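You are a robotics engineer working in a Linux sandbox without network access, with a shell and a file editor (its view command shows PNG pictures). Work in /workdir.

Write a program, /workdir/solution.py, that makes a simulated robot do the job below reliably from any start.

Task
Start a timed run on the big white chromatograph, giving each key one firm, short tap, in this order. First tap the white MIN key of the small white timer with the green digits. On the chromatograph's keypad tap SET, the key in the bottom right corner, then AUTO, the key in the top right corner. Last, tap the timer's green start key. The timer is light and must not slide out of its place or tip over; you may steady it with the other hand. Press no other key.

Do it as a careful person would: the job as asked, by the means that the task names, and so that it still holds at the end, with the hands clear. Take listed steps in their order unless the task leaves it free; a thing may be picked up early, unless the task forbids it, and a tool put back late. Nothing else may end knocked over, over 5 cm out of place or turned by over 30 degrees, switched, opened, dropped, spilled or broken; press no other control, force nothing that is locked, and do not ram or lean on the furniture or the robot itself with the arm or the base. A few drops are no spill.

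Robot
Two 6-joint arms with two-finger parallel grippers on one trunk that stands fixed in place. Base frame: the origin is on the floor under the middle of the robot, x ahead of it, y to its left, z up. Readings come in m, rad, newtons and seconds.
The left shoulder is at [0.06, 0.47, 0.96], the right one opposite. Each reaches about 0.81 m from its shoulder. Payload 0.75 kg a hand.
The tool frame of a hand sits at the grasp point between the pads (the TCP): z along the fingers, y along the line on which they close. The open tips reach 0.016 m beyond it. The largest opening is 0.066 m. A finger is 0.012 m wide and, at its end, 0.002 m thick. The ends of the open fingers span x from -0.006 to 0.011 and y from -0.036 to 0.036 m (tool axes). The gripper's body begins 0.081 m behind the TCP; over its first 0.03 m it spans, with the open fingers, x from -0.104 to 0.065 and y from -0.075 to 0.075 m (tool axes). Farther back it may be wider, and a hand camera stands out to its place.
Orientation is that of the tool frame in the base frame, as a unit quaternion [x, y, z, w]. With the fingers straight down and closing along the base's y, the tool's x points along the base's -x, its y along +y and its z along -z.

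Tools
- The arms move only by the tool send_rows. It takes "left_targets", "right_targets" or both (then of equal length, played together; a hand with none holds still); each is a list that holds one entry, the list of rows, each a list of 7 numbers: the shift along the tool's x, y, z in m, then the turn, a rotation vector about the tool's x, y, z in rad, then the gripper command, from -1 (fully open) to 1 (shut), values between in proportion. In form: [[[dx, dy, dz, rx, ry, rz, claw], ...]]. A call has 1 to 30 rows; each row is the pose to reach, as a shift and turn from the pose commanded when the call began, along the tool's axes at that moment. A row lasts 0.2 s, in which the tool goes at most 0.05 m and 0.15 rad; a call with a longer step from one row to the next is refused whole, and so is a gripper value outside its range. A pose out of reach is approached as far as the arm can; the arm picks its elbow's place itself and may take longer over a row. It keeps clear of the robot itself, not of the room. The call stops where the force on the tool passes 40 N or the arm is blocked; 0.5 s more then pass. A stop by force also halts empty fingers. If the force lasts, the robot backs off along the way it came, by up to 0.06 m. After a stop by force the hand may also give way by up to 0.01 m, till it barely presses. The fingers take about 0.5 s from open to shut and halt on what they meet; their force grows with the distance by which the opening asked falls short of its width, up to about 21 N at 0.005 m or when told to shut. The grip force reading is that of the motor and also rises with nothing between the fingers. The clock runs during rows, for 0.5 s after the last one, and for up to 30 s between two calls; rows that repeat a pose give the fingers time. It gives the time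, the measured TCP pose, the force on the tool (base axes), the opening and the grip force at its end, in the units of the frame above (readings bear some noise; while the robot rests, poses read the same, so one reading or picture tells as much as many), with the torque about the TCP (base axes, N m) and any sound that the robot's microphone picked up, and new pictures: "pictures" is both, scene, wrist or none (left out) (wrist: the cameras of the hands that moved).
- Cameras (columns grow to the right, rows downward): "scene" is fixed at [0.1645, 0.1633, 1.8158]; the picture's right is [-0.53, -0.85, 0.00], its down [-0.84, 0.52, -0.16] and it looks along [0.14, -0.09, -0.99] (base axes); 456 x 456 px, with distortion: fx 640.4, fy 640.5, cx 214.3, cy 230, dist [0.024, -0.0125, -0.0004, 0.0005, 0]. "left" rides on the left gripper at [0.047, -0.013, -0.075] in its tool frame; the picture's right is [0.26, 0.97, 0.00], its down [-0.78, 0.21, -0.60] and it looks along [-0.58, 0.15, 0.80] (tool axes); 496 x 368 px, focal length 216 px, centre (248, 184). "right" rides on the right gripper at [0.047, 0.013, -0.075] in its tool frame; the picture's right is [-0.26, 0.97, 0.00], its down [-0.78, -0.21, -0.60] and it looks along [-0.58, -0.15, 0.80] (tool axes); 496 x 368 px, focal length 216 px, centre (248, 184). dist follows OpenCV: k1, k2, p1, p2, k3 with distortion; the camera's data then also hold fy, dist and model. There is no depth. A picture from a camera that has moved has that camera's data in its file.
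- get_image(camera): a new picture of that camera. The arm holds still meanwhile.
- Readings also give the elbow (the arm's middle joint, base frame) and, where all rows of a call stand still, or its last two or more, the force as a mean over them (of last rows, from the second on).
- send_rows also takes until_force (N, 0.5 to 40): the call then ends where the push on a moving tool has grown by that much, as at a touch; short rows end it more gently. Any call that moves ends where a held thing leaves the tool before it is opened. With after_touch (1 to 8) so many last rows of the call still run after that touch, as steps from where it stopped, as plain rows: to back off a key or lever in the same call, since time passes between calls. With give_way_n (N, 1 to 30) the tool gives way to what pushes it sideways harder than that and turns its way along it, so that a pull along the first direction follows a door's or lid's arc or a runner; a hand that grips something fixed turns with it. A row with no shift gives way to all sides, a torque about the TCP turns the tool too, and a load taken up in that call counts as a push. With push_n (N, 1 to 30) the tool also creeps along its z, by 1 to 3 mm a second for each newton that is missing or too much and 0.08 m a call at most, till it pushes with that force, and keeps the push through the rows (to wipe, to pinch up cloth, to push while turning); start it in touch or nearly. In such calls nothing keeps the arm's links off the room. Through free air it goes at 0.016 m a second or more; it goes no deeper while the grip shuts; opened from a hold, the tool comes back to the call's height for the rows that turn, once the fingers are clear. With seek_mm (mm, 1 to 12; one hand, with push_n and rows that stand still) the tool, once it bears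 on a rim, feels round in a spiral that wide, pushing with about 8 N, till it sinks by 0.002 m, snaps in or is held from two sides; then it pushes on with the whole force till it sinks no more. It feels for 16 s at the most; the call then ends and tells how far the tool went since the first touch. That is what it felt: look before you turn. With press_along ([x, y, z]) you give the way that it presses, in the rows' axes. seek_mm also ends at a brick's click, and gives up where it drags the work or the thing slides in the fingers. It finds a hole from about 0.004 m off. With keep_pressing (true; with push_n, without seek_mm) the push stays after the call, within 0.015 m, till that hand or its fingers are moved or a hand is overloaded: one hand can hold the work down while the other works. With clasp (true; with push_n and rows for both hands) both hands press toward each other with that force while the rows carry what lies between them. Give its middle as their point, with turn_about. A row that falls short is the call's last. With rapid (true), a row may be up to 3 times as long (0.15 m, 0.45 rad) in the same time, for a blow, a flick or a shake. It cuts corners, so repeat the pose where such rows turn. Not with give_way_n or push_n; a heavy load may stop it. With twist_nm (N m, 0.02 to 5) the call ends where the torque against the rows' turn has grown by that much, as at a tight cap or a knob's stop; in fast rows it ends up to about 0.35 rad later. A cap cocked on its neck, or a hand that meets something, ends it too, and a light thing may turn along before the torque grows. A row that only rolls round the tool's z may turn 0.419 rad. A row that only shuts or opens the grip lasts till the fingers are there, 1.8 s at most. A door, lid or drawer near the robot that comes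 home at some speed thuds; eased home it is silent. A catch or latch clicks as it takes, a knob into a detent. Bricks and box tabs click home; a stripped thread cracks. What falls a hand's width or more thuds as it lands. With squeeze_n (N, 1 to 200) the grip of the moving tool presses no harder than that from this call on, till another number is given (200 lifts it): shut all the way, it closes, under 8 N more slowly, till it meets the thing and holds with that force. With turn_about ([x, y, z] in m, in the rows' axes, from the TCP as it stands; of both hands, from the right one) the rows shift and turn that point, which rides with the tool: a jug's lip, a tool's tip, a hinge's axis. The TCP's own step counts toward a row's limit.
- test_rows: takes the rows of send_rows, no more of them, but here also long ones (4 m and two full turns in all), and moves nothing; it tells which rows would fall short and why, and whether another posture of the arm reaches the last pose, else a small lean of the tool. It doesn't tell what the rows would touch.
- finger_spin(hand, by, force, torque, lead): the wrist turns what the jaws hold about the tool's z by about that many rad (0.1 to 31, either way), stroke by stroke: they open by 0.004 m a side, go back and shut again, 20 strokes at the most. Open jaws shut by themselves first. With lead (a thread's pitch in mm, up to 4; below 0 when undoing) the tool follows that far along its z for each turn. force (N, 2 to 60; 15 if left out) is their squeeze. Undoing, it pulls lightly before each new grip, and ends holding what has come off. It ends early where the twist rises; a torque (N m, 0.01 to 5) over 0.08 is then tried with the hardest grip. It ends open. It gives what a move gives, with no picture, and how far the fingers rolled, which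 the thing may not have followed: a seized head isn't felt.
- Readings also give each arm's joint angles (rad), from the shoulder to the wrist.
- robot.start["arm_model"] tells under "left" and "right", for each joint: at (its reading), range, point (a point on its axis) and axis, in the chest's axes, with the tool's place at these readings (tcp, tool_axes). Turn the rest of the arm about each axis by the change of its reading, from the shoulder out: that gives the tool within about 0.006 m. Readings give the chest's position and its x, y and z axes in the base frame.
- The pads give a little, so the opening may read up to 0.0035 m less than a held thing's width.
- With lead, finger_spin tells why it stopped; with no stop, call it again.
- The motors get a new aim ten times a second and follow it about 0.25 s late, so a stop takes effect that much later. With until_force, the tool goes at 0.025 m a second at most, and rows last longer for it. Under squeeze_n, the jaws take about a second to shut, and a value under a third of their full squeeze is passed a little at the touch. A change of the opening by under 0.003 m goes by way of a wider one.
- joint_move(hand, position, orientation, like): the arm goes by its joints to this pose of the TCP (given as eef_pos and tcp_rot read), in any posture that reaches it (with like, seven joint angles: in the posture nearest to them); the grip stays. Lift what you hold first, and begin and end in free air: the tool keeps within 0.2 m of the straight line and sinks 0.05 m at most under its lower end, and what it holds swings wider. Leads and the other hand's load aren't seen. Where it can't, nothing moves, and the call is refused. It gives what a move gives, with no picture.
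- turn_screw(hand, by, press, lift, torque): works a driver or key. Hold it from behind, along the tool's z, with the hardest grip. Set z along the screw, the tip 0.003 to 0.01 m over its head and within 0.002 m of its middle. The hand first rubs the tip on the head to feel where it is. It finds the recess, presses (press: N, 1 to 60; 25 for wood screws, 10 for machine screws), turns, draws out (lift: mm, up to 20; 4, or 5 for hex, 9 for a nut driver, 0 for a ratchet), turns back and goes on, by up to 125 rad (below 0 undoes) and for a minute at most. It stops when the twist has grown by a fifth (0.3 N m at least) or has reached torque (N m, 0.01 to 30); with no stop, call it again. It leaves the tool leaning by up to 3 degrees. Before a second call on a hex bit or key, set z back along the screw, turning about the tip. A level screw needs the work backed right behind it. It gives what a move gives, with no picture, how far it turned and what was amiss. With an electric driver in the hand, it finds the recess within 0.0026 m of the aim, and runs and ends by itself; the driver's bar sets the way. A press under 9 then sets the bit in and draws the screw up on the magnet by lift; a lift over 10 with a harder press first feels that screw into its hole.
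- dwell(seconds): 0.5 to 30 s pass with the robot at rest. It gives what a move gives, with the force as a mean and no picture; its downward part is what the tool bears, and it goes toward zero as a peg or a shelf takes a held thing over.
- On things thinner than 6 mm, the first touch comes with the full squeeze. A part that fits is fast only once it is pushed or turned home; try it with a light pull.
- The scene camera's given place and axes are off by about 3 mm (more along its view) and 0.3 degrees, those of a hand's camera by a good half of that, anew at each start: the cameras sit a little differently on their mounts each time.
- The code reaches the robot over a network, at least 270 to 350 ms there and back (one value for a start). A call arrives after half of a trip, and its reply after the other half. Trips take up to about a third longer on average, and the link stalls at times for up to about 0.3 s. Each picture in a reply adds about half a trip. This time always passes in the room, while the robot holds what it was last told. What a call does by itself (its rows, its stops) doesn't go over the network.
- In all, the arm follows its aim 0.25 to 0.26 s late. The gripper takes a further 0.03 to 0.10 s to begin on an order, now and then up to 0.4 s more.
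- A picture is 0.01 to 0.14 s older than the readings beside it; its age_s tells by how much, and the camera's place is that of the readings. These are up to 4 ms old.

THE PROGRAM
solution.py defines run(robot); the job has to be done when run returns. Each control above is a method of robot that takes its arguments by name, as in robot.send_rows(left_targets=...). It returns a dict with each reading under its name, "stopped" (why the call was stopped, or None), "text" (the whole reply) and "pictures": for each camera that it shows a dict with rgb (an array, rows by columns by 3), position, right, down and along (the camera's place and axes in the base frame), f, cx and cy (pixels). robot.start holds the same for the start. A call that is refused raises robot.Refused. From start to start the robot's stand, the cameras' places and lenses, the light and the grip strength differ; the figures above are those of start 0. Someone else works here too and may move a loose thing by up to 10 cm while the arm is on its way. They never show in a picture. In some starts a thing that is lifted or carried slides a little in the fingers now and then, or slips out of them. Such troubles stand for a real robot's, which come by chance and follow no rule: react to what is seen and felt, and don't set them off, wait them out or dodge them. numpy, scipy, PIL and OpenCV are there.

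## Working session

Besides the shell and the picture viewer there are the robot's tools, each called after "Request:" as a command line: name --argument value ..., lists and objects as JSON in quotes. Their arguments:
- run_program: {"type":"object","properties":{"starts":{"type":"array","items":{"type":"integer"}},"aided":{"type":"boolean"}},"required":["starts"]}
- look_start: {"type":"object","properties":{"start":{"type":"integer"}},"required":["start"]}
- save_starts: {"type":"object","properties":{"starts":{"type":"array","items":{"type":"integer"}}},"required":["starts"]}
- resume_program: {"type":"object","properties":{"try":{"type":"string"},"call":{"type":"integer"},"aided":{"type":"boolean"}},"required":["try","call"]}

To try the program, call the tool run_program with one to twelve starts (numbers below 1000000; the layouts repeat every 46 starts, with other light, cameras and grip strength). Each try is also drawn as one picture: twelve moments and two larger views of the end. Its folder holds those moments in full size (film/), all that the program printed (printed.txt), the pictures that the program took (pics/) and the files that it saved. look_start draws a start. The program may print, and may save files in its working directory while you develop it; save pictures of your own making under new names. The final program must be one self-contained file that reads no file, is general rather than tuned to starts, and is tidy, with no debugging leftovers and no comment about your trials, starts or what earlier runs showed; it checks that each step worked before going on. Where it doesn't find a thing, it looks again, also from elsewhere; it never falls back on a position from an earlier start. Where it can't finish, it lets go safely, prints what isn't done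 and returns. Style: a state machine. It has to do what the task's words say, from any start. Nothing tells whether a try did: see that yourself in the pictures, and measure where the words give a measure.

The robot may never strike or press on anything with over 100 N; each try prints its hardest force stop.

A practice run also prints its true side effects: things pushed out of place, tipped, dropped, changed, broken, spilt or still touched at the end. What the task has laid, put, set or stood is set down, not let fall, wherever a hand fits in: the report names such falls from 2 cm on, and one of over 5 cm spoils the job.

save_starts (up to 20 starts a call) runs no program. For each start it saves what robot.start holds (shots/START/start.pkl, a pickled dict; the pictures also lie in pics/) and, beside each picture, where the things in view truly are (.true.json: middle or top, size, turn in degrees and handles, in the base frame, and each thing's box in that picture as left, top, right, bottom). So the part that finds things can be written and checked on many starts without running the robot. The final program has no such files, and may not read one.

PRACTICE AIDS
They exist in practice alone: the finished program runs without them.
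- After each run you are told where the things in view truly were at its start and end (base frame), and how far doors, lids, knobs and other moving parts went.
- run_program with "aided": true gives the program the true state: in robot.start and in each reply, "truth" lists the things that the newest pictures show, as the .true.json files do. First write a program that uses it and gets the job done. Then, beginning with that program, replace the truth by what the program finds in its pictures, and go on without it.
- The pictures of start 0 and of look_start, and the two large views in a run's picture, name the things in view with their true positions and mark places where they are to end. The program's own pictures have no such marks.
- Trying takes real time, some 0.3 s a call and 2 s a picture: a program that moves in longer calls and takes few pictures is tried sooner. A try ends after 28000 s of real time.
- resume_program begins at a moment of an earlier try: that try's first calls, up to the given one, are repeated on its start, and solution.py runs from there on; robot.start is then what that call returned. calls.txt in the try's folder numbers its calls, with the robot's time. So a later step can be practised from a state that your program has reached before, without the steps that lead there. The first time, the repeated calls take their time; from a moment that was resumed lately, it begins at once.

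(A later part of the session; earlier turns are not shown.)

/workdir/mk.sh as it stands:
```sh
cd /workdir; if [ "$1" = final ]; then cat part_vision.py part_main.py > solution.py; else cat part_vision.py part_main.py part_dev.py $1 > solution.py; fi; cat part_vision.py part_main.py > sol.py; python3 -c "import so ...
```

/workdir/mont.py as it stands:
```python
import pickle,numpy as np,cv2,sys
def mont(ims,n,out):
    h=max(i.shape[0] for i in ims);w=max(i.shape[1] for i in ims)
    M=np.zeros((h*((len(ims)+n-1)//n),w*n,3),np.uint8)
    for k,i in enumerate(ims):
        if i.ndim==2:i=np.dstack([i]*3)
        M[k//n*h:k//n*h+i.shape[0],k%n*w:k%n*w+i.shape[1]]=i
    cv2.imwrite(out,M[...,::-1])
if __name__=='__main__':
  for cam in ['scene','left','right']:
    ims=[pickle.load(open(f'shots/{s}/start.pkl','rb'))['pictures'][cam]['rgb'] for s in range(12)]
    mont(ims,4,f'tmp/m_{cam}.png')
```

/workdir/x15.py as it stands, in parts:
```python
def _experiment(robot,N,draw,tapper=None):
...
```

```bash
cd /workdir; cat part_vision.py
```

```text
"""Start a timed run: tap MIN on the timer, SET and AUTO on the chromatograph, then the timer's START.

The joint readings place a fingertip only to a centimetre or two, so every tap is aimed with the
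hand's own camera: the camera's seat is measured from the fingers in its picture, and the key's
place from the printed labels around it. The timer's digits, or the keypad's click, tell that a tap took.
"""
from collections import namedtuple
from copy import copy
from enum import Enum
from itertools import product

import cv2
import numpy as np
from scipy.ndimage import map_coordinates
from scipy.optimize import least_squares, minimize
from scipy.spatial.transform import Rotation

MM = 0.001
DEG = np.pi / 180
UP = np.array([0.0, 0.0, 1.0])
MIRROR = np.array([1, -1, 1])
OPEN, SHUT = -1, 1

TIP = MM * np.array([-1.5, 0, 16.5])  # the edge of the shut fingers that meets a key, in tool axes
APPROACH = [(0.070, 0.025), (0.030, 0.009), (0.012, 0.004)]  # distances from a key to look at, with tolerances
PRESS_STEP = 6.5 * MM  # the fingertip's way in the row that presses a key
DEEPER = 1.5 * MM  # added to a tap after one that didn't take
FREE_GAP = 0.035  # the distance from a panel at which the fingers may open
MOST_TAPS = 4
MOST_TROUBLES = 6
NEAR_TRUNK = 0.27
ENOUGH_EASE = 0.05
LONGEST_ROW = 0.049
POSES_A_CALL = 26

# How far friction keeps each joint behind its command (rad); the shoulder's lag grows with the outreach.
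JOINT_LAG = np.array([0.003, 0, 0.006, 0.003, 0.003, 0])
JOINT_LAG_PER_M = np.array([0, 0.030, 0, 0, 0, 0])

# One shut finger in tool axes: the edges that outline its end, and convex parts that cover it.
FINGER_EDGES = MM * np.array([[[11.34, 9.40, 1.52], [8.10, 3.60, 16.52]],
                              [[8.10, 0.00, 16.52], [-1.20, 0.00, 16.54]],
                              [[-1.20, 0.00, 16.54], [-6.67, 1.50, 1.54]]])
FINGER_PARTS = [
    MM * np.array([[8, 0, 16.5], [8, 3.6, 16.5], [-1.5, 0, 16.5], *product((21, -23), (0, 27), (-43,))]),
    MM * np.array([[20 + 8 * np.cos(a), y, -50 + 8 * np.sin(a)]
                   for a in np.arange(0, 360, 30) * DEG for y in (1, 26.5)]),
    MM * np.array(list(product((22, -23), (-3, 29), (-50, -80))))]


class Trouble(Exception):
    """The present step cannot go on as it is."""


# ---------------------------------------------------------------- geometry

def turn(vector):
    return Rotation.from_rotvec(vector).as_matrix()


def turn_vector(matrix):
    return Rotation.from_matrix(matrix).as_rotvec()


def squared_up(axes):
    return turn(turn_vector(axes))


def unit(vector):
    return vector / np.linalg.norm(vector, axis=-1, keepdims=True)


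def sample(image, pixels):
    return map_coordinates(image, [pixels[..., 1], pixels[..., 0]], order=1, mode="nearest")


class Pose(namedtuple("Pose", "at axes")):
    """A frame: its origin, and its axes as columns."""

    def place(self, points):
        return np.asarray(points) @ self.axes.T + self.at

    def local(self, points):
        return (points - self.at) @ self.axes

    def carry(self, pose):
        return Pose(self.place(pose.at), self.axes @ pose.axes)

    def holding(self, pose):
        """The inverse of `carry`: that pose in this frame."""
        return Pose(self.local(pose.at), self.axes.T @ pose.axes)

    def way_to(self, pose):
        return pose.at - self.at, turn_vector(pose.axes @ self.axes.T)

    def moved(self, shift=(0, 0, 0), by=(0, 0, 0), about=None):
        about = self.at if about is None else about
        rotation = turn(by)
        return Pose(about + rotation @ (self.at - about) + shift, rotation @ self.axes)


# ---------------------------------------------------------------- what the two front panels look like

Mark = namedtuple("Mark", "x y width height depth", defaults=(0,))
DIGIT_PLACES = [Mark(x, -20, 8, 14) for x in (-15, -6.75, 6.75, 15)]
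MINUTES, SECONDS = DIGIT_PLACES[1::2]


class Face:
    """A drawing of a front panel, in mm. Its frame has x to the right, y down and z into the keys.

    `tint` is 1 where the panel shows its telltale colour, whose range of hues is `hues`.
    `blobs` are the patches of that colour (x, y, width) by which the panel is first spotted.
    `marks` are the patches by which the panel is tracked.
    """

    SCALE = 4  # pixels to a mm

    def __init__(self, name, box, tone, slope, hues):
        self.name, self.box, self.hues = name, box, hues
        self.level_axes = turn([0, slope, 0]) @ np.array([[0, 0, 1], [-1, 0, 0], [0, -1, 0]])
        self.drawing = np.full(((box[3] - box[1]) * self.SCALE, (box[2] - box[0]) * self.SCALE), tone, np.float32)
        self.tint = np.zeros_like(self.drawing)
        self.keys = {}
        self.blobs = [(0, 0, 27)]
        self.marks = []

    def window(self, x, y, width, height):
        left, right, top, bottom = (round(v * self.SCALE) for v in (
            x - width / 2 - self.box[0], x + width / 2 - self.box[0],
            y - height / 2 - self.box[1], y + height / 2 - self.box[1]))
        return np.s_[top:bottom, left:right]

    def stamp(self, ink, x, y, width, height, tone):
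        left, top, columns, rows = cv2.boundingRect(ink)
        part = self.drawing[self.window(x, y, width, height)]
        cover = cv2.resize(ink[top:top + rows, left:left + columns], part.shape[::-1], interpolation=cv2.INTER_AREA)
        part += (tone - part) * cover / 255

    def add_key(self, label, x, y, size, tone, label_size, label_tone, mark_size):
        coloured = label_tone > tone
        self.drawing[self.window(x, y, *size)] = tone
        self.tint[self.window(x, y, *size)] = coloured
        self.stamp(lettering(label, bold=coloured), x, y, *label_size, label_tone)
        self.keys[label] = MM * np.array([x, y, 0])
        self.marks.append(Mark(x, y, *mark_size))

    def upright(self, at, heading):
        return Pose(at, turn(UP * heading) @ self.level_axes)


def lettering(text, bold):
    stroke = 20 if bold else 14
    ink = cv2.putText(np.zeros((160, 100 * len(text) + 40), np.uint8), text, (20, 120),
                      cv2.FONT_HERSHEY_SIMPLEX, 4, 255, stroke)
    return cv2.line(ink, (40, 120), (86, 120), 255, stroke) if text == "1" else ink


def draw_timer(digit="0"):
    """The timer with this digit in all four places. The origin is the green key."""
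    face = Face("timer", (-48, -34, 48, 12), 0.8, 37 * DEG, (45, 90))
    face.drawing[face.window(0, -20, 64, 18)] = 0.08
    face.tint[face.window(0, -20, 40, 13)] = 1
    face.blobs.append((0, -12, 42))  # from afar the green key and the digits run together
    for place in DIGIT_PLACES:
        face.stamp(lettering(digit, bold=True), place.x, place.y, 7.5, 11, 0.9)
    face.stamp(lettering(":", bold=True), 0, -19, 2.5, 8, 0.9)
    face.stamp(cv2.circle(np.zeros((64, 64), np.uint8), (32, 32), 30, 255, -1), 38.5, -24, 7, 7, 0.3)
    face.marks += [Mark(-31, -20, 12, 24), Mark(29, -20, 10, 24), Mark(38.5, -24, 11, 11)]
    face.add_key("MIN", -30, 0, (25, 13), 0.8, (16.5, 6.5), 0.2, (22, 10))
    face.add_key("START", 0, 0, (25.5, 13.5), 0.4, (20.5, 5), 1.0, (27, 15))
    face.add_key("CLEAR", 30, 0, (25, 13), 0.8, (20, 4.5), 0.2, (22, 10))
    return face


def draw_keypad():
    """The origin is the right one of the two blue keys."""
    face = Face("keypad", (-84, -54, 84, 182), 0.55, 0.0, (90, 125))
    face.drawing[face.window(0, 61, 160, 230)] = 0.45
    face.marks += [Mark(x, 173, 14, 14, 2.5) for x in (-75, 75)]
    rows = ("START STOP AUTO", "HEAT COOL IGN", "7 8 9", "4 5 6", "1 2 3", "OFF 0 SET")
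    label_sizes = {1: (5, 7), 3: (19, 7), 4: (22.5, 6), 5: (22.5, 5), "IGN": (16.5, 7)}
    for row, labels in enumerate(rows):
        for column, label in enumerate(labels.split()):
            tone, label_tone = (0.3, 0.8) if label in ("HEAT", "COOL") else (0.5, 0.2)
            face.add_key(label, 46 * (column - 1), 36 * (row - 1), (28, 14), tone,
                         label_sizes.get(label, label_sizes[len(label)]), label_tone,
                         (14 if len(label) == 1 else 25, 10))
    return face


TIMER = draw_timer()
KEYPAD = draw_keypad()


# ---------------------------------------------------------------- seeing

class View:
    """A picture with its camera. `clear` is 0 where fingers cover it."""

    def __init__(self, picture, pose=None):
        self.rgb = np.ascontiguousarray(picture["rgb"], np.uint8)
        self.grey = cv2.GaussianBlur(cv2.cvtColor(self.rgb.astype(np.float32) / 255, cv2.COLOR_RGB2GRAY), (0, 0), 0.6)
        self.clear = np.ones_like(self.grey)
        axes = squared_up(np.column_stack([picture[k] for k in ("right", "down", "along")]))
        self.pose = pose or Pose(np.array(picture["position"]), axes)
        self.focal = np.array([picture["f"], picture.get("fy", picture["f"])])
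        self.centre = np.array([picture["cx"], picture["cy"]]) - 0.5
        self.k1, self.k2 = picture.get("dist", (0, 0))[:2]

    def spread(self, flat):
        squared = np.minimum((flat ** 2).sum(-1, keepdims=True), 1)
        return 1 + self.k1 * squared + self.k2 * squared ** 2

    def project(self, points):
        seen = self.pose.local(points)
        flat = seen[..., :2] / np.maximum(seen[..., 2:], MM)
        return flat * self.spread(flat) * self.focal + self.centre

    def ray(self, pixel):
        flat = (pixel - self.centre) / self.focal
        return self.pose.axes @ np.append(flat / self.spread(flat), 1)

    def hide_fingers(self, tool, opening):
        for part, side in product(FINGER_PARTS, (1, MIRROR)):
            outline = self.project(tool.place((part + [0, opening / 2, 0]) * side))
            cv2.fillConvexPoly(self.clear, cv2.convexHull(outline.round().astype(np.int32)), 0)
        self.clear = cv2.erode(self.clear, np.ones((5, 5), np.uint8))

    def flatten(self, pose, x, y, width, height, depth):
        """A part of a face as seen from straight ahead, at the drawings' scale, and where that is in sight."""
        xs, ys = (middle + (np.arange(round(size * Face.SCALE)) + 0.5) / Face.SCALE - size / 2
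                  for middle, size in ((x, width), (y, height)))
        points = MM * np.stack(np.broadcast_arrays(xs, ys[:, None], depth), -1)
        pixels = self.project(pose.place(points)).astype(np.float32)
        return (cv2.remap(self.grey, pixels, None, cv2.INTER_CUBIC, borderMode=cv2.BORDER_REPLICATE),
                cv2.remap(self.clear, pixels, None, cv2.INTER_NEAREST))


def likeness(a, b, weight):
    """Weighted correlation along the last axis."""
    weight = weight / (weight.sum(-1, keepdims=True) + 1e-9)
    a, b = (v - (v * weight).sum(-1, keepdims=True) for v in (a, b))
    return (a * b * weight).sum(-1) / np.sqrt((a * a * weight).sum(-1) * (b * b * weight).sum(-1) + 1e-9)


def spot(face, view, shoulder):
    """The rough pose of a face anywhere in a picture, within an arm's reach of `shoulder`, or None."""
    coloured = cv2.inRange(cv2.cvtColor(cv2.blur(view.rgb, (3, 3)), cv2.COLOR_RGB2HSV),
                           (face.hues[0], 35, 35), (face.hues[1], 255, 255)) * (view.clear > 0)
    _, _, stats, centres = cv2.connectedComponentsWithStats(coloured.astype(np.uint8))
    images = [cv2.GaussianBlur(image, (0, 0), 1) for image in (view.grey, coloured.astype(np.float32))]
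    step = 3 * Face.SCALE
    grid = np.s_[step // 2:108 * Face.SCALE:step, step // 2::step]
    drawn = [cv2.GaussianBlur(image, (0, 0), step / 1.7)[grid].ravel() for image in (face.drawing, face.tint)]
    ys, xs = (v[grid].ravel() / Face.SCALE for v in np.indices(face.drawing.shape))
    points = MM * np.column_stack([xs + face.box[0], ys + face.box[1], 0 * xs])

    def score(placed):
        pixels = view.project(placed)
        inside = ((pixels >= 0) & (pixels < view.grey.shape[::-1])).all(-1)
        weight = sample(view.clear, pixels) * inside
        like = sum(likeness(sample(image, pixels), d, weight) for image, d in zip(images, drawn)) / 2
        return like * np.minimum(weight.mean(-1) / 0.6, 1) * np.minimum(weight @ drawn[1] / drawn[1].sum() / 0.8, 1)

    guesses = []
    for blob, (x, y, width) in product(1 + np.argsort(-stats[1:, cv2.CC_STAT_AREA])[:30], face.blobs):
        distances = width * MM * view.focal[0] / stats[blob, 2:4].max() * np.geomspace(0.5, 1.7, 24)
        places = view.pose.at + view.ray(centres[blob]) * distances[distances > 0.08, None]
        places = places[np.linalg.norm(places - shoulder, axis=1) < 0.95]
        for heading in np.arange(-45, 46, 15) * DEG if len(places) else ():
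            origins = face.upright(places, heading).place(-MM * np.array([x, y, 0]))
            scores = score(face.upright(origins[:, None], heading).place(points))
            guesses.append((scores.max(), face.upright(origins[scores.argmax()], heading)))

    best_score, best = 0.6, None
    for _, guess in sorted(guesses, key=lambda g: -g[0])[:3]:
        def posed(x, guess=guess):
            return guess.moved(view.pose.axes[:, :2] @ x[:2] * MM + (guess.at - view.pose.at) * x[2] / 100, x[3:] * DEG)

        fit = minimize(lambda x: x ** 2 @ [0, 0, 1e-4, 4e-4, 4e-4, 0] - score(posed(x).place(points)), np.zeros(6),
                       method="Nelder-Mead", options={"initial_simplex": 3 * np.eye(7, 6, -1), "maxfev": 200})
        if -fit.fun > best_score:
            best_score, best = -fit.fun, posed(fit.x)
    return best


def match_mark(face, view, pose, mark, reach):
    """How like the drawing the picture is, for each shift of one mark by up to `reach` mm."""
    x, y, width, height, depth = mark
    image, clear = view.flatten(pose, x, y, width + 2 * reach, height + 2 * reach, depth)
    pixel = np.linalg.norm(pose.place(MM * np.array([x, y, 0])) - view.pose.at) / view.focal[0] / MM
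    drawn = cv2.GaussianBlur(face.drawing[face.window(x, y, width, height)].copy(), (0, 0), 0.9 * pixel * Face.SCALE)
    drawn -= drawn.mean()
    image = (image - image.mean()) * clear
    ones = np.ones_like(drawn)
    area, si, sii, sd, sdd, sid = (cv2.matchTemplate(a, b, cv2.TM_CCORR) for a, b in (
        (clear, ones), (image, ones), (image ** 2, ones), (clear, drawn), (clear, drawn ** 2), (image, drawn)))
    area = np.maximum(area, 1)
    spread = (np.maximum(sii - si * si / area, 0) + 1e-5 * area) * np.maximum(sdd - sd * sd / area, 0)
    in_sight = [cv2.matchTemplate(clear, part, cv2.TM_CCORR) > 0.45 * part.sum()
                for part in (ones, *np.square(np.gradient(drawn)))]
    return (sid - si * sd / area) / np.sqrt(spread + 1e-9) * np.all(in_sight, axis=0)


def peak(score, row, column, radius):
    """The best score near a cell, 0 where the mark is hidden there, and its place (column, row) to a part of a cell."""
    in_sight = score[row, column] != 0
    top, left = max(row - radius, 1), max(column - radius, 1)
    near = score[top:min(row + radius + 1, len(score) - 1), left:min(column + radius + 1, len(score) - 1)]
    row, column = np.add(np.unravel_index(near.argmax(), near.shape), (top, left))
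    fine = [np.clip((after - before) / max(2 * (2 * middle - before - after), 1e-6), -0.5, 0.5)
            for before, middle, after in (score[row, column - 1:column + 2], score[row - 1:row + 2, column])]
    in_sight &= score[row - 1:row + 2, column - 1:column + 2].all()
    return score[row, column] * in_sight, np.array([column, row]) + fine


Fix = namedtuple("Fix", "pose marks score")


def track(face, view, guess, reach, sway):
    """Fit a face's pose to its marks, from a guess good to `reach` mm and `sway` rad. None if they don't fit."""
    pose = guess
    for reach in (reach, 4, 2):
        scores = [match_mark(face, view, pose, mark, reach) for mark in face.marks]
        slack = min(reach, 3) * Face.SCALE
        votes = sum(cv2.dilate(np.maximum(s, 0) ** 4, np.ones((slack + 1, slack + 1), np.uint8)) for s in scores)
        cell = np.unravel_index(cv2.GaussianBlur(votes, (0, 0), 3).argmax(), votes.shape)
        peaks = [peak(s, *cell, slack) for s in scores]
        score = np.array([p[0] for p in peaks])
        good = score > 0.55
        if good.sum() < 2:
            return None
        points = MM * np.array([(mark.x, mark.y, mark.depth) for mark in face.marks])[good]
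        shifts = MM * np.array([(*(p[1] / Face.SCALE - reach), 0) for p in peaks])[good]
        seen = view.project(pose.place(points + shifts))
        middle = guess.place(points.mean(0))
        noise = 0.1 + 0.12 * MM * view.focal[0] / np.linalg.norm(middle - view.pose.at)

        def posed(x):
            return guess.moved(x[:3] * MM, x[3:] * DEG, middle)

        def misfit(x):
            off = (view.project(posed(x).place(points)) - seen).ravel() / noise
            return np.concatenate([off / (1 + (off / 3) ** 2) ** 0.35, x[:3] / 30, x[3:] * DEG / sway])

        pose = posed(least_squares(misfit, np.zeros(6)).x)
    fitting = np.linalg.norm(view.project(pose.place(points)) - seen, axis=1) < 5 * noise
    if fitting.sum() < max(2, 0.6 * (score != 0).sum()):
        return None
    return Fix(pose, fitting.sum(), score[good][fitting].mean())


def camera_seat(view, bright, tool, opening):
    """How the hand's camera sits in tool axes, from the outline of the open fingers in the image `bright`.

    None unless every edge of both fingers stands out from what lies behind it.
    """
    begin, end = FINGER_EDGES[:, None, 0], FINGER_EDGES[:, None, 1]
    points = begin + np.linspace(0.2, 0.8, 7)[:, None] * (end - begin) + [0, opening / 2, 0]
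    step = 0.1 * (end - begin)
    ahead = tool.place(np.concatenate([points + step, (points - step) * MIRROR]).reshape(-1, 3))
    points = tool.place(np.concatenate([points, points * MIRROR]).reshape(-1, 3))
    outward = unit(view.project(ahead) - view.project(points))[:, ::-1] * [-1, 1]
    image = cv2.GaussianBlur(bright.astype(np.float32), (0, 0), 0.7) + 10

    shifts = MM * np.mgrid[-6:7, -6:7, -9:10].reshape(3, -1).T @ view.pose.axes.T
    pixels = view.project(points - shifts[:, None])
    contrast = np.log(sample(image, pixels + 2 * outward) / sample(image, pixels - 2 * outward))
    shift = shifts[np.tanh(contrast).sum(1).argmax()]

    pixels = view.project(points - shift)
    offsets = np.arange(-3, 3.01, 0.1)
    across = pixels + outward * offsets[:, None, None]
    rise = sample(image, across + 0.7 * outward) - sample(image, across - 0.7 * outward)
    sharp = rise.max(0) > 8
    weight = np.maximum(rise - rise.max(0) / 2, 0) + 1e-9
    edge = pixels + outward * (offsets @ weight / weight.sum(0))[:, None]

    def seated(x):
        return view.pose.moved(x[:3] * MM, x[3:] * DEG)

    def misfit(x):
        return ((view.project(view.pose.place(seated(x).local(points))) - edge) * outward).sum(1)

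    x = least_squares(lambda x: np.concatenate([misfit(x)[sharp] / 0.2, x[:3] / 3, x[3:] / 0.15]),
                      np.append(shift / MM, np.zeros(3)), loss="soft_l1").x
    fitting = (sharp & (np.abs(misfit(x)) < 0.6)).reshape(6, -1)
    if fitting.mean() < 0.8 or fitting.mean(1).min() < 0.4:
        return None
    return tool.holding(seated(x))


def read_digit(view, pose, place):
    """The digit that the timer shows in this place."""
    view = copy(view)
    view.grey = view.rgb[..., 0].astype(np.float32) / 255  # the digits' green glow doesn't show in red
    return max(range(10), key=lambda n: match_mark(draw_timer(str(n)), view, pose, place, 0.5).max())
```

```bash
cd /workdir; cat x15.py x15c.py res15.py part_dev.py chk.py
```

```text
def _experiment(robot,N,draw,tapper=None):
    r=_Rec(robot);res=[];G=globals()
    rng=np.random.default_rng(int(abs(robot.start['pictures']['scene']['position'][0])*1e6)+N)
    j=Job(r);FULL=list(APPROACH);K0={k:v.copy() for k,v in TIMER.keys.items()};a=j.arm
    def truth():
        T={t['name']:np.array(t['centre']) for t in r.log[-1][2].get('truth') or [] if 'centre' in t}
        return np.array([T['timer min key'],T['timer start key']])
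    def reset():
        j.station=AT_TIMER;j.steps=[STEPS[0]];j.find();j.survey()
    def once(label,P,first):
        j.station=AT_TIMER._replace(attitudes=[(P['pitch'],P['yaw'],P['roll'])],way=heading_for(P['way'],P['wy']),rebound=-P['ol']*MM*heading_for(P['ow'],P['oy']))
        TIMER.keys[label]=K0[label]+MM*np.array([P.get('side',0),-P.get('up',0),0])
        j.steps=[Step(j.station,label,P['depth']*MM)];G['PRESS_STEP']=P['step']*MM;j.taps=0
        j.choose_attitude();t0=truth()
        if not first:
            b=a.tool;g=j.before(j.key,.06);sh,by=b.way_to(g);n=int(max(np.linalg.norm(by)/.08,np.linalg.norm(sh)/.02))+1;a.grip=SHUT
            a.play([b.moved(sh*k/n,by*k/n) for k in range(1,n+1)]+[g]*3)
        APPROACH[:]=FULL if first else FULL[1:]
        j.aim();tip=(j.panel.local(a.tool.place(TIP))-j.key)/MM;lean=a.lean.copy()
        tapper(j,P) if tapper else j.tap()
        o=r.log[-1][2]
        x=dict(k=label,P=P,c=(o.get('heard') or '').count('click'),heard=o.get('heard'),stop=o['stopped'],tip=tip,lean=lean,rows=r.log[-1][1],t0=t0);res.append(x)
        j.retreat();x.update(d=read_digit(a.view,j.panel,MINUTES),t1=truth(),im=(a.view.flatten(j.panel,0,-20,44,18,0)[0][::2,::2]*255).clip(0,255).astype(np.uint8))
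        del r.log[:-1];_pk.dump(res,open('res.pkl','wb'))
    bad=0;first=True;home=None;count=0
    for n in range(N):
        P=draw(rng)
        try:
            if first: reset()
            t=truth();h=np.arctan2(t[1,0]-t[0,0],t[0,1]-t[1,1])
            if t[0,0]>.565: break
            if count>=93:
                once('CLEAR',dict(P,depth=9.5,way=48,ow=52,wy=-12,side=6),first);count=0
            once('MIN',P,first);first=False;count+=1
        except Exception as e:
            bad+=1;first=True;res.append(dict(k='err',e=_tb.format_exc()[-300:],P=P))
            if bad>N/10+2: break
            try: j.recover()
            except Exception: pass
    _pk.dump(res,open('res.pkl','wb'))

def run(robot):
    def draw(rng):
        U=rng.uniform;way=U(56,63);step=U(11,26);dd=U(-1.2,1.8);depth=9.2+.42*(step-6.5)+dd
        return dict(pitch=U(48,52),yaw=U(16,20),roll=U(-7,-2),way=way,wy=U(-18,-7),dd=dd,depth=depth,step=step,ow=way+U(0,8),oy=U(-28,-14),ol=U(60,78)-depth,up=.5)
    _experiment(robot,92,draw)
import pickle,sys,glob,numpy as np,collections
from scipy.optimize import minimize
def load(runs,quiet=False):
    A=[]
    for f in sorted(sum((glob.glob(f'runs/{a}_*/res.pkl') for a in runs),[])):
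        R=pickle.load(open(f,'rb'));T=[r for r in R if 'c' in r];d0=0
        for i,r in enumerate(T):
            if 'd' not in r: d0=None;continue
            if r['k']=='CLEAR': d0=r['d'];continue
            if d0 is not None:
                if r['d']==8 and (r['d']-d0)%10!=1:
                    for m in (1,2,3):
                        if i+m<len(T) and T[i+m].get('d') not in(None,8):
                            if (T[i+m]['d']-d0)%10==m+1: r['d']=(d0+1)%10
                            break
                r['inc']=(r['d']-d0)%10;r['P']=dict(r['P'],n=i);r['run']=f;A.append(r)
            d0=r['d']
        T=[r for r in T if 'inc' in r]
        if not quiet: print(f.split('/')[1],'clicks',np.bincount([r['c'] for r in T]),'counts',np.bincount([r['inc'] for r in T]),'stops',sum(bool(r['stop']) for r in T),'errs',sum('e' in r for r in R),'drift',((T[-1]['t1']-T[0]['t0'])[:,:2].ravel()*1000).round())
    return A
def report(B,show=()):
    names=[n for n in B[0]['P'] if np.std([r['P'][n] for r in B])>1e-6];X=np.array([[r['P'][n] for n in names] for r in B]);Z=(X-X.mean(0))/X.std(0)
    def fit(y):
        Z1=np.c_[np.ones(len(y)),Z]
        if y.sum()<4: return '%d/%d '%(y.sum(),len(y))+str(X[y].round(1).tolist())
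        w=minimize(lambda w:np.sum(np.logaddexp(0,Z1@w)-y*(Z1@w))+.1*w[1:]@w[1:],np.zeros(Z1.shape[1])).x
        p=1/(1+np.exp(-Z1@w));se=np.sqrt(np.diag(np.linalg.inv(Z1.T@(Z1*(p*(1-p))[:,None])+.2*np.eye(len(w)))))
        return '%d/%d '%(y.sum(),len(y))+' '.join(f'{n}:{a:+.2f}' for n,a in zip(['0']+names,w))+' se %.2f'%np.median(se)
    c=np.array([r['c'] for r in B]);st=np.array([bool(r['stop']) for r in B]);inc=np.array([r['inc'] for r in B])
    for n,y in(('noclick',c==0),('2click',c>1),('stop',st),('miss',inc==0),('2count',inc>1)): print(n,fit(y))
    for i,n in enumerate(names):
        if n in show:
            q=np.quantile(X[:,i],np.linspace(0,1,6));print(' ',n,' | '.join('%.1f: z%d c%d s%d m%d d%d'%((q[a]+q[a+1])/2,(c[m]==0).sum(),(c[m]>1).sum(),st[m].sum(),(inc[m]==0).sum(),(inc[m]>1).sum()) for a in range(5) for m in [(X[:,i]>=q[a])&(X[:,i]<=q[a+1])]))
    print(sorted(collections.Counter(zip(c.tolist(),inc.tolist(),st.astype(int).tolist())).items()))
if __name__=='__main__': report(load(sys.argv[1].split(',')),sys.argv[2:])


# ---- development only
import pickle as _pk, time as _tm, traceback as _tb
class _Rec:
    def __init__(s,r): s._r=r;s.start=r.start;s.Refused=r.Refused;s.log=[('start',{},r.start)];s.notes=[];s.short=[]
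    def __getattr__(s,n):
        def f(**k):
            o=getattr(s._r,n)(**k);s.log.append((n,k,o));return o
        return f
def run(robot):
    np.set_printoptions(precision=1,suppress=True,linewidth=200)
    r=_Rec(robot);G=globals()
    def note(*a): r.notes.append(' '.join(map(str,(len(r.log)-1,)+a)))
    try:
        j=Job(r)
        note('seat',[(a.mount_measured,a.mount.at*1000) for a in j.arms.values()])
        def wrap(n):
            g=getattr(j,n)
            def f(*a,**k):
                try: out=g(*a,**k)
                except Exception as e: note(n,'EXC',e);raise
                o=r.log[-1][2]
                if n=='follow_panel':
                    key=j.key
                    note('  tip',j.steps[0][1],(j.panel.local(j.arm.tool.place(TIP))-key)*1000,'marks',_last[0].marks,'%.2f'%_last[0].score,'stance',turn_vector(j.stance)/DEG,'at',j.panel.at*1000)
                elif n=='tap':
                    note('TAP',j.steps[0][1],o.get('heard'),o['stopped'],o['time']);r.short.append('%s:%d%s'%(j.steps[0][1],(o.get('heard') or '').count('click'),'STOP' if o['stopped'] else ''))
                else: note(n,'->',out.name,o.get('time'))
                return out
            setattr(j,n,f)
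        for n in 'find survey check aim tap retreat clear recover give_up follow_panel'.split(): wrap(n)
        _last=[None];t0=G['track'];r0=G['read_digit']
        def tr(*a,**k): _last[0]=t0(*a,**k);return _last[0]
        def rd(*a,**k): d=r0(*a,**k);note('  digits',d);r.short.append(str(d));return d
        G['track']=tr;G['read_digit']=rd
        G.get('_hook',lambda j,r:0)(j,r)
        j.run()
    except Exception: print(_tb.format_exc())
    finally:
        print(*r.short[:40])
        _pk.dump(r.log,open('log.pkl','wb'));open('notes.txt','w').write('\n'.join(r.notes)+'\n')
import sys,glob,cv2,numpy as np,os
from mont import mont
run=sys.argv[1]
ims=[]
for d in sorted(glob.glob(f'runs/{run}_*')):
    P=sorted(glob.glob(d+'/pics/*.png'))
    P=[p for p in P if not os.path.basename(p).startswith('000')]
    L=[i for i,p in enumerate(P) if 'left' in p]
    first=[p for p in P[:L[0]] if 'right' in p] if L else P
    last=[p for p in P[L[-1]:] if 'right' in p] if L else P
    for p in [first[-2]]+last[-3:-1]:
        im=cv2.imread(p)[::-1,::-1,::-1][225:345,170:380].copy()
        cv2.putText(im,d.split('start')[1]+' '+os.path.basename(p)[:3],(3,16),0,0.55,(255,0,0),2)
        ims.append(im)
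mont(ims,6,f'tmp/chk_{run}.png')
```

```bash
cd /workdir; cat > x15d.py <<'EOF'

def run(robot):
    def draw(rng):
        U=rng.uniform;way=U(57,63);step=U(10,18);dd=U(-2.8,-0.4);depth=9.2+.42*(step-6.5)+dd
        return dict(pitch=U(48,52),yaw=U(16,20),roll=U(-7,-2),way=way,wy=U(-16,-8),dd=dd,depth=depth,step=step,ow=way+U(1,6),oy=U(-26,-17),ol=U(66,80)-depth,up=.5)
    _experiment(robot,92,draw)
EOF
sh mk.sh "x15.py x15d.py"
```

```text
(no output)
```

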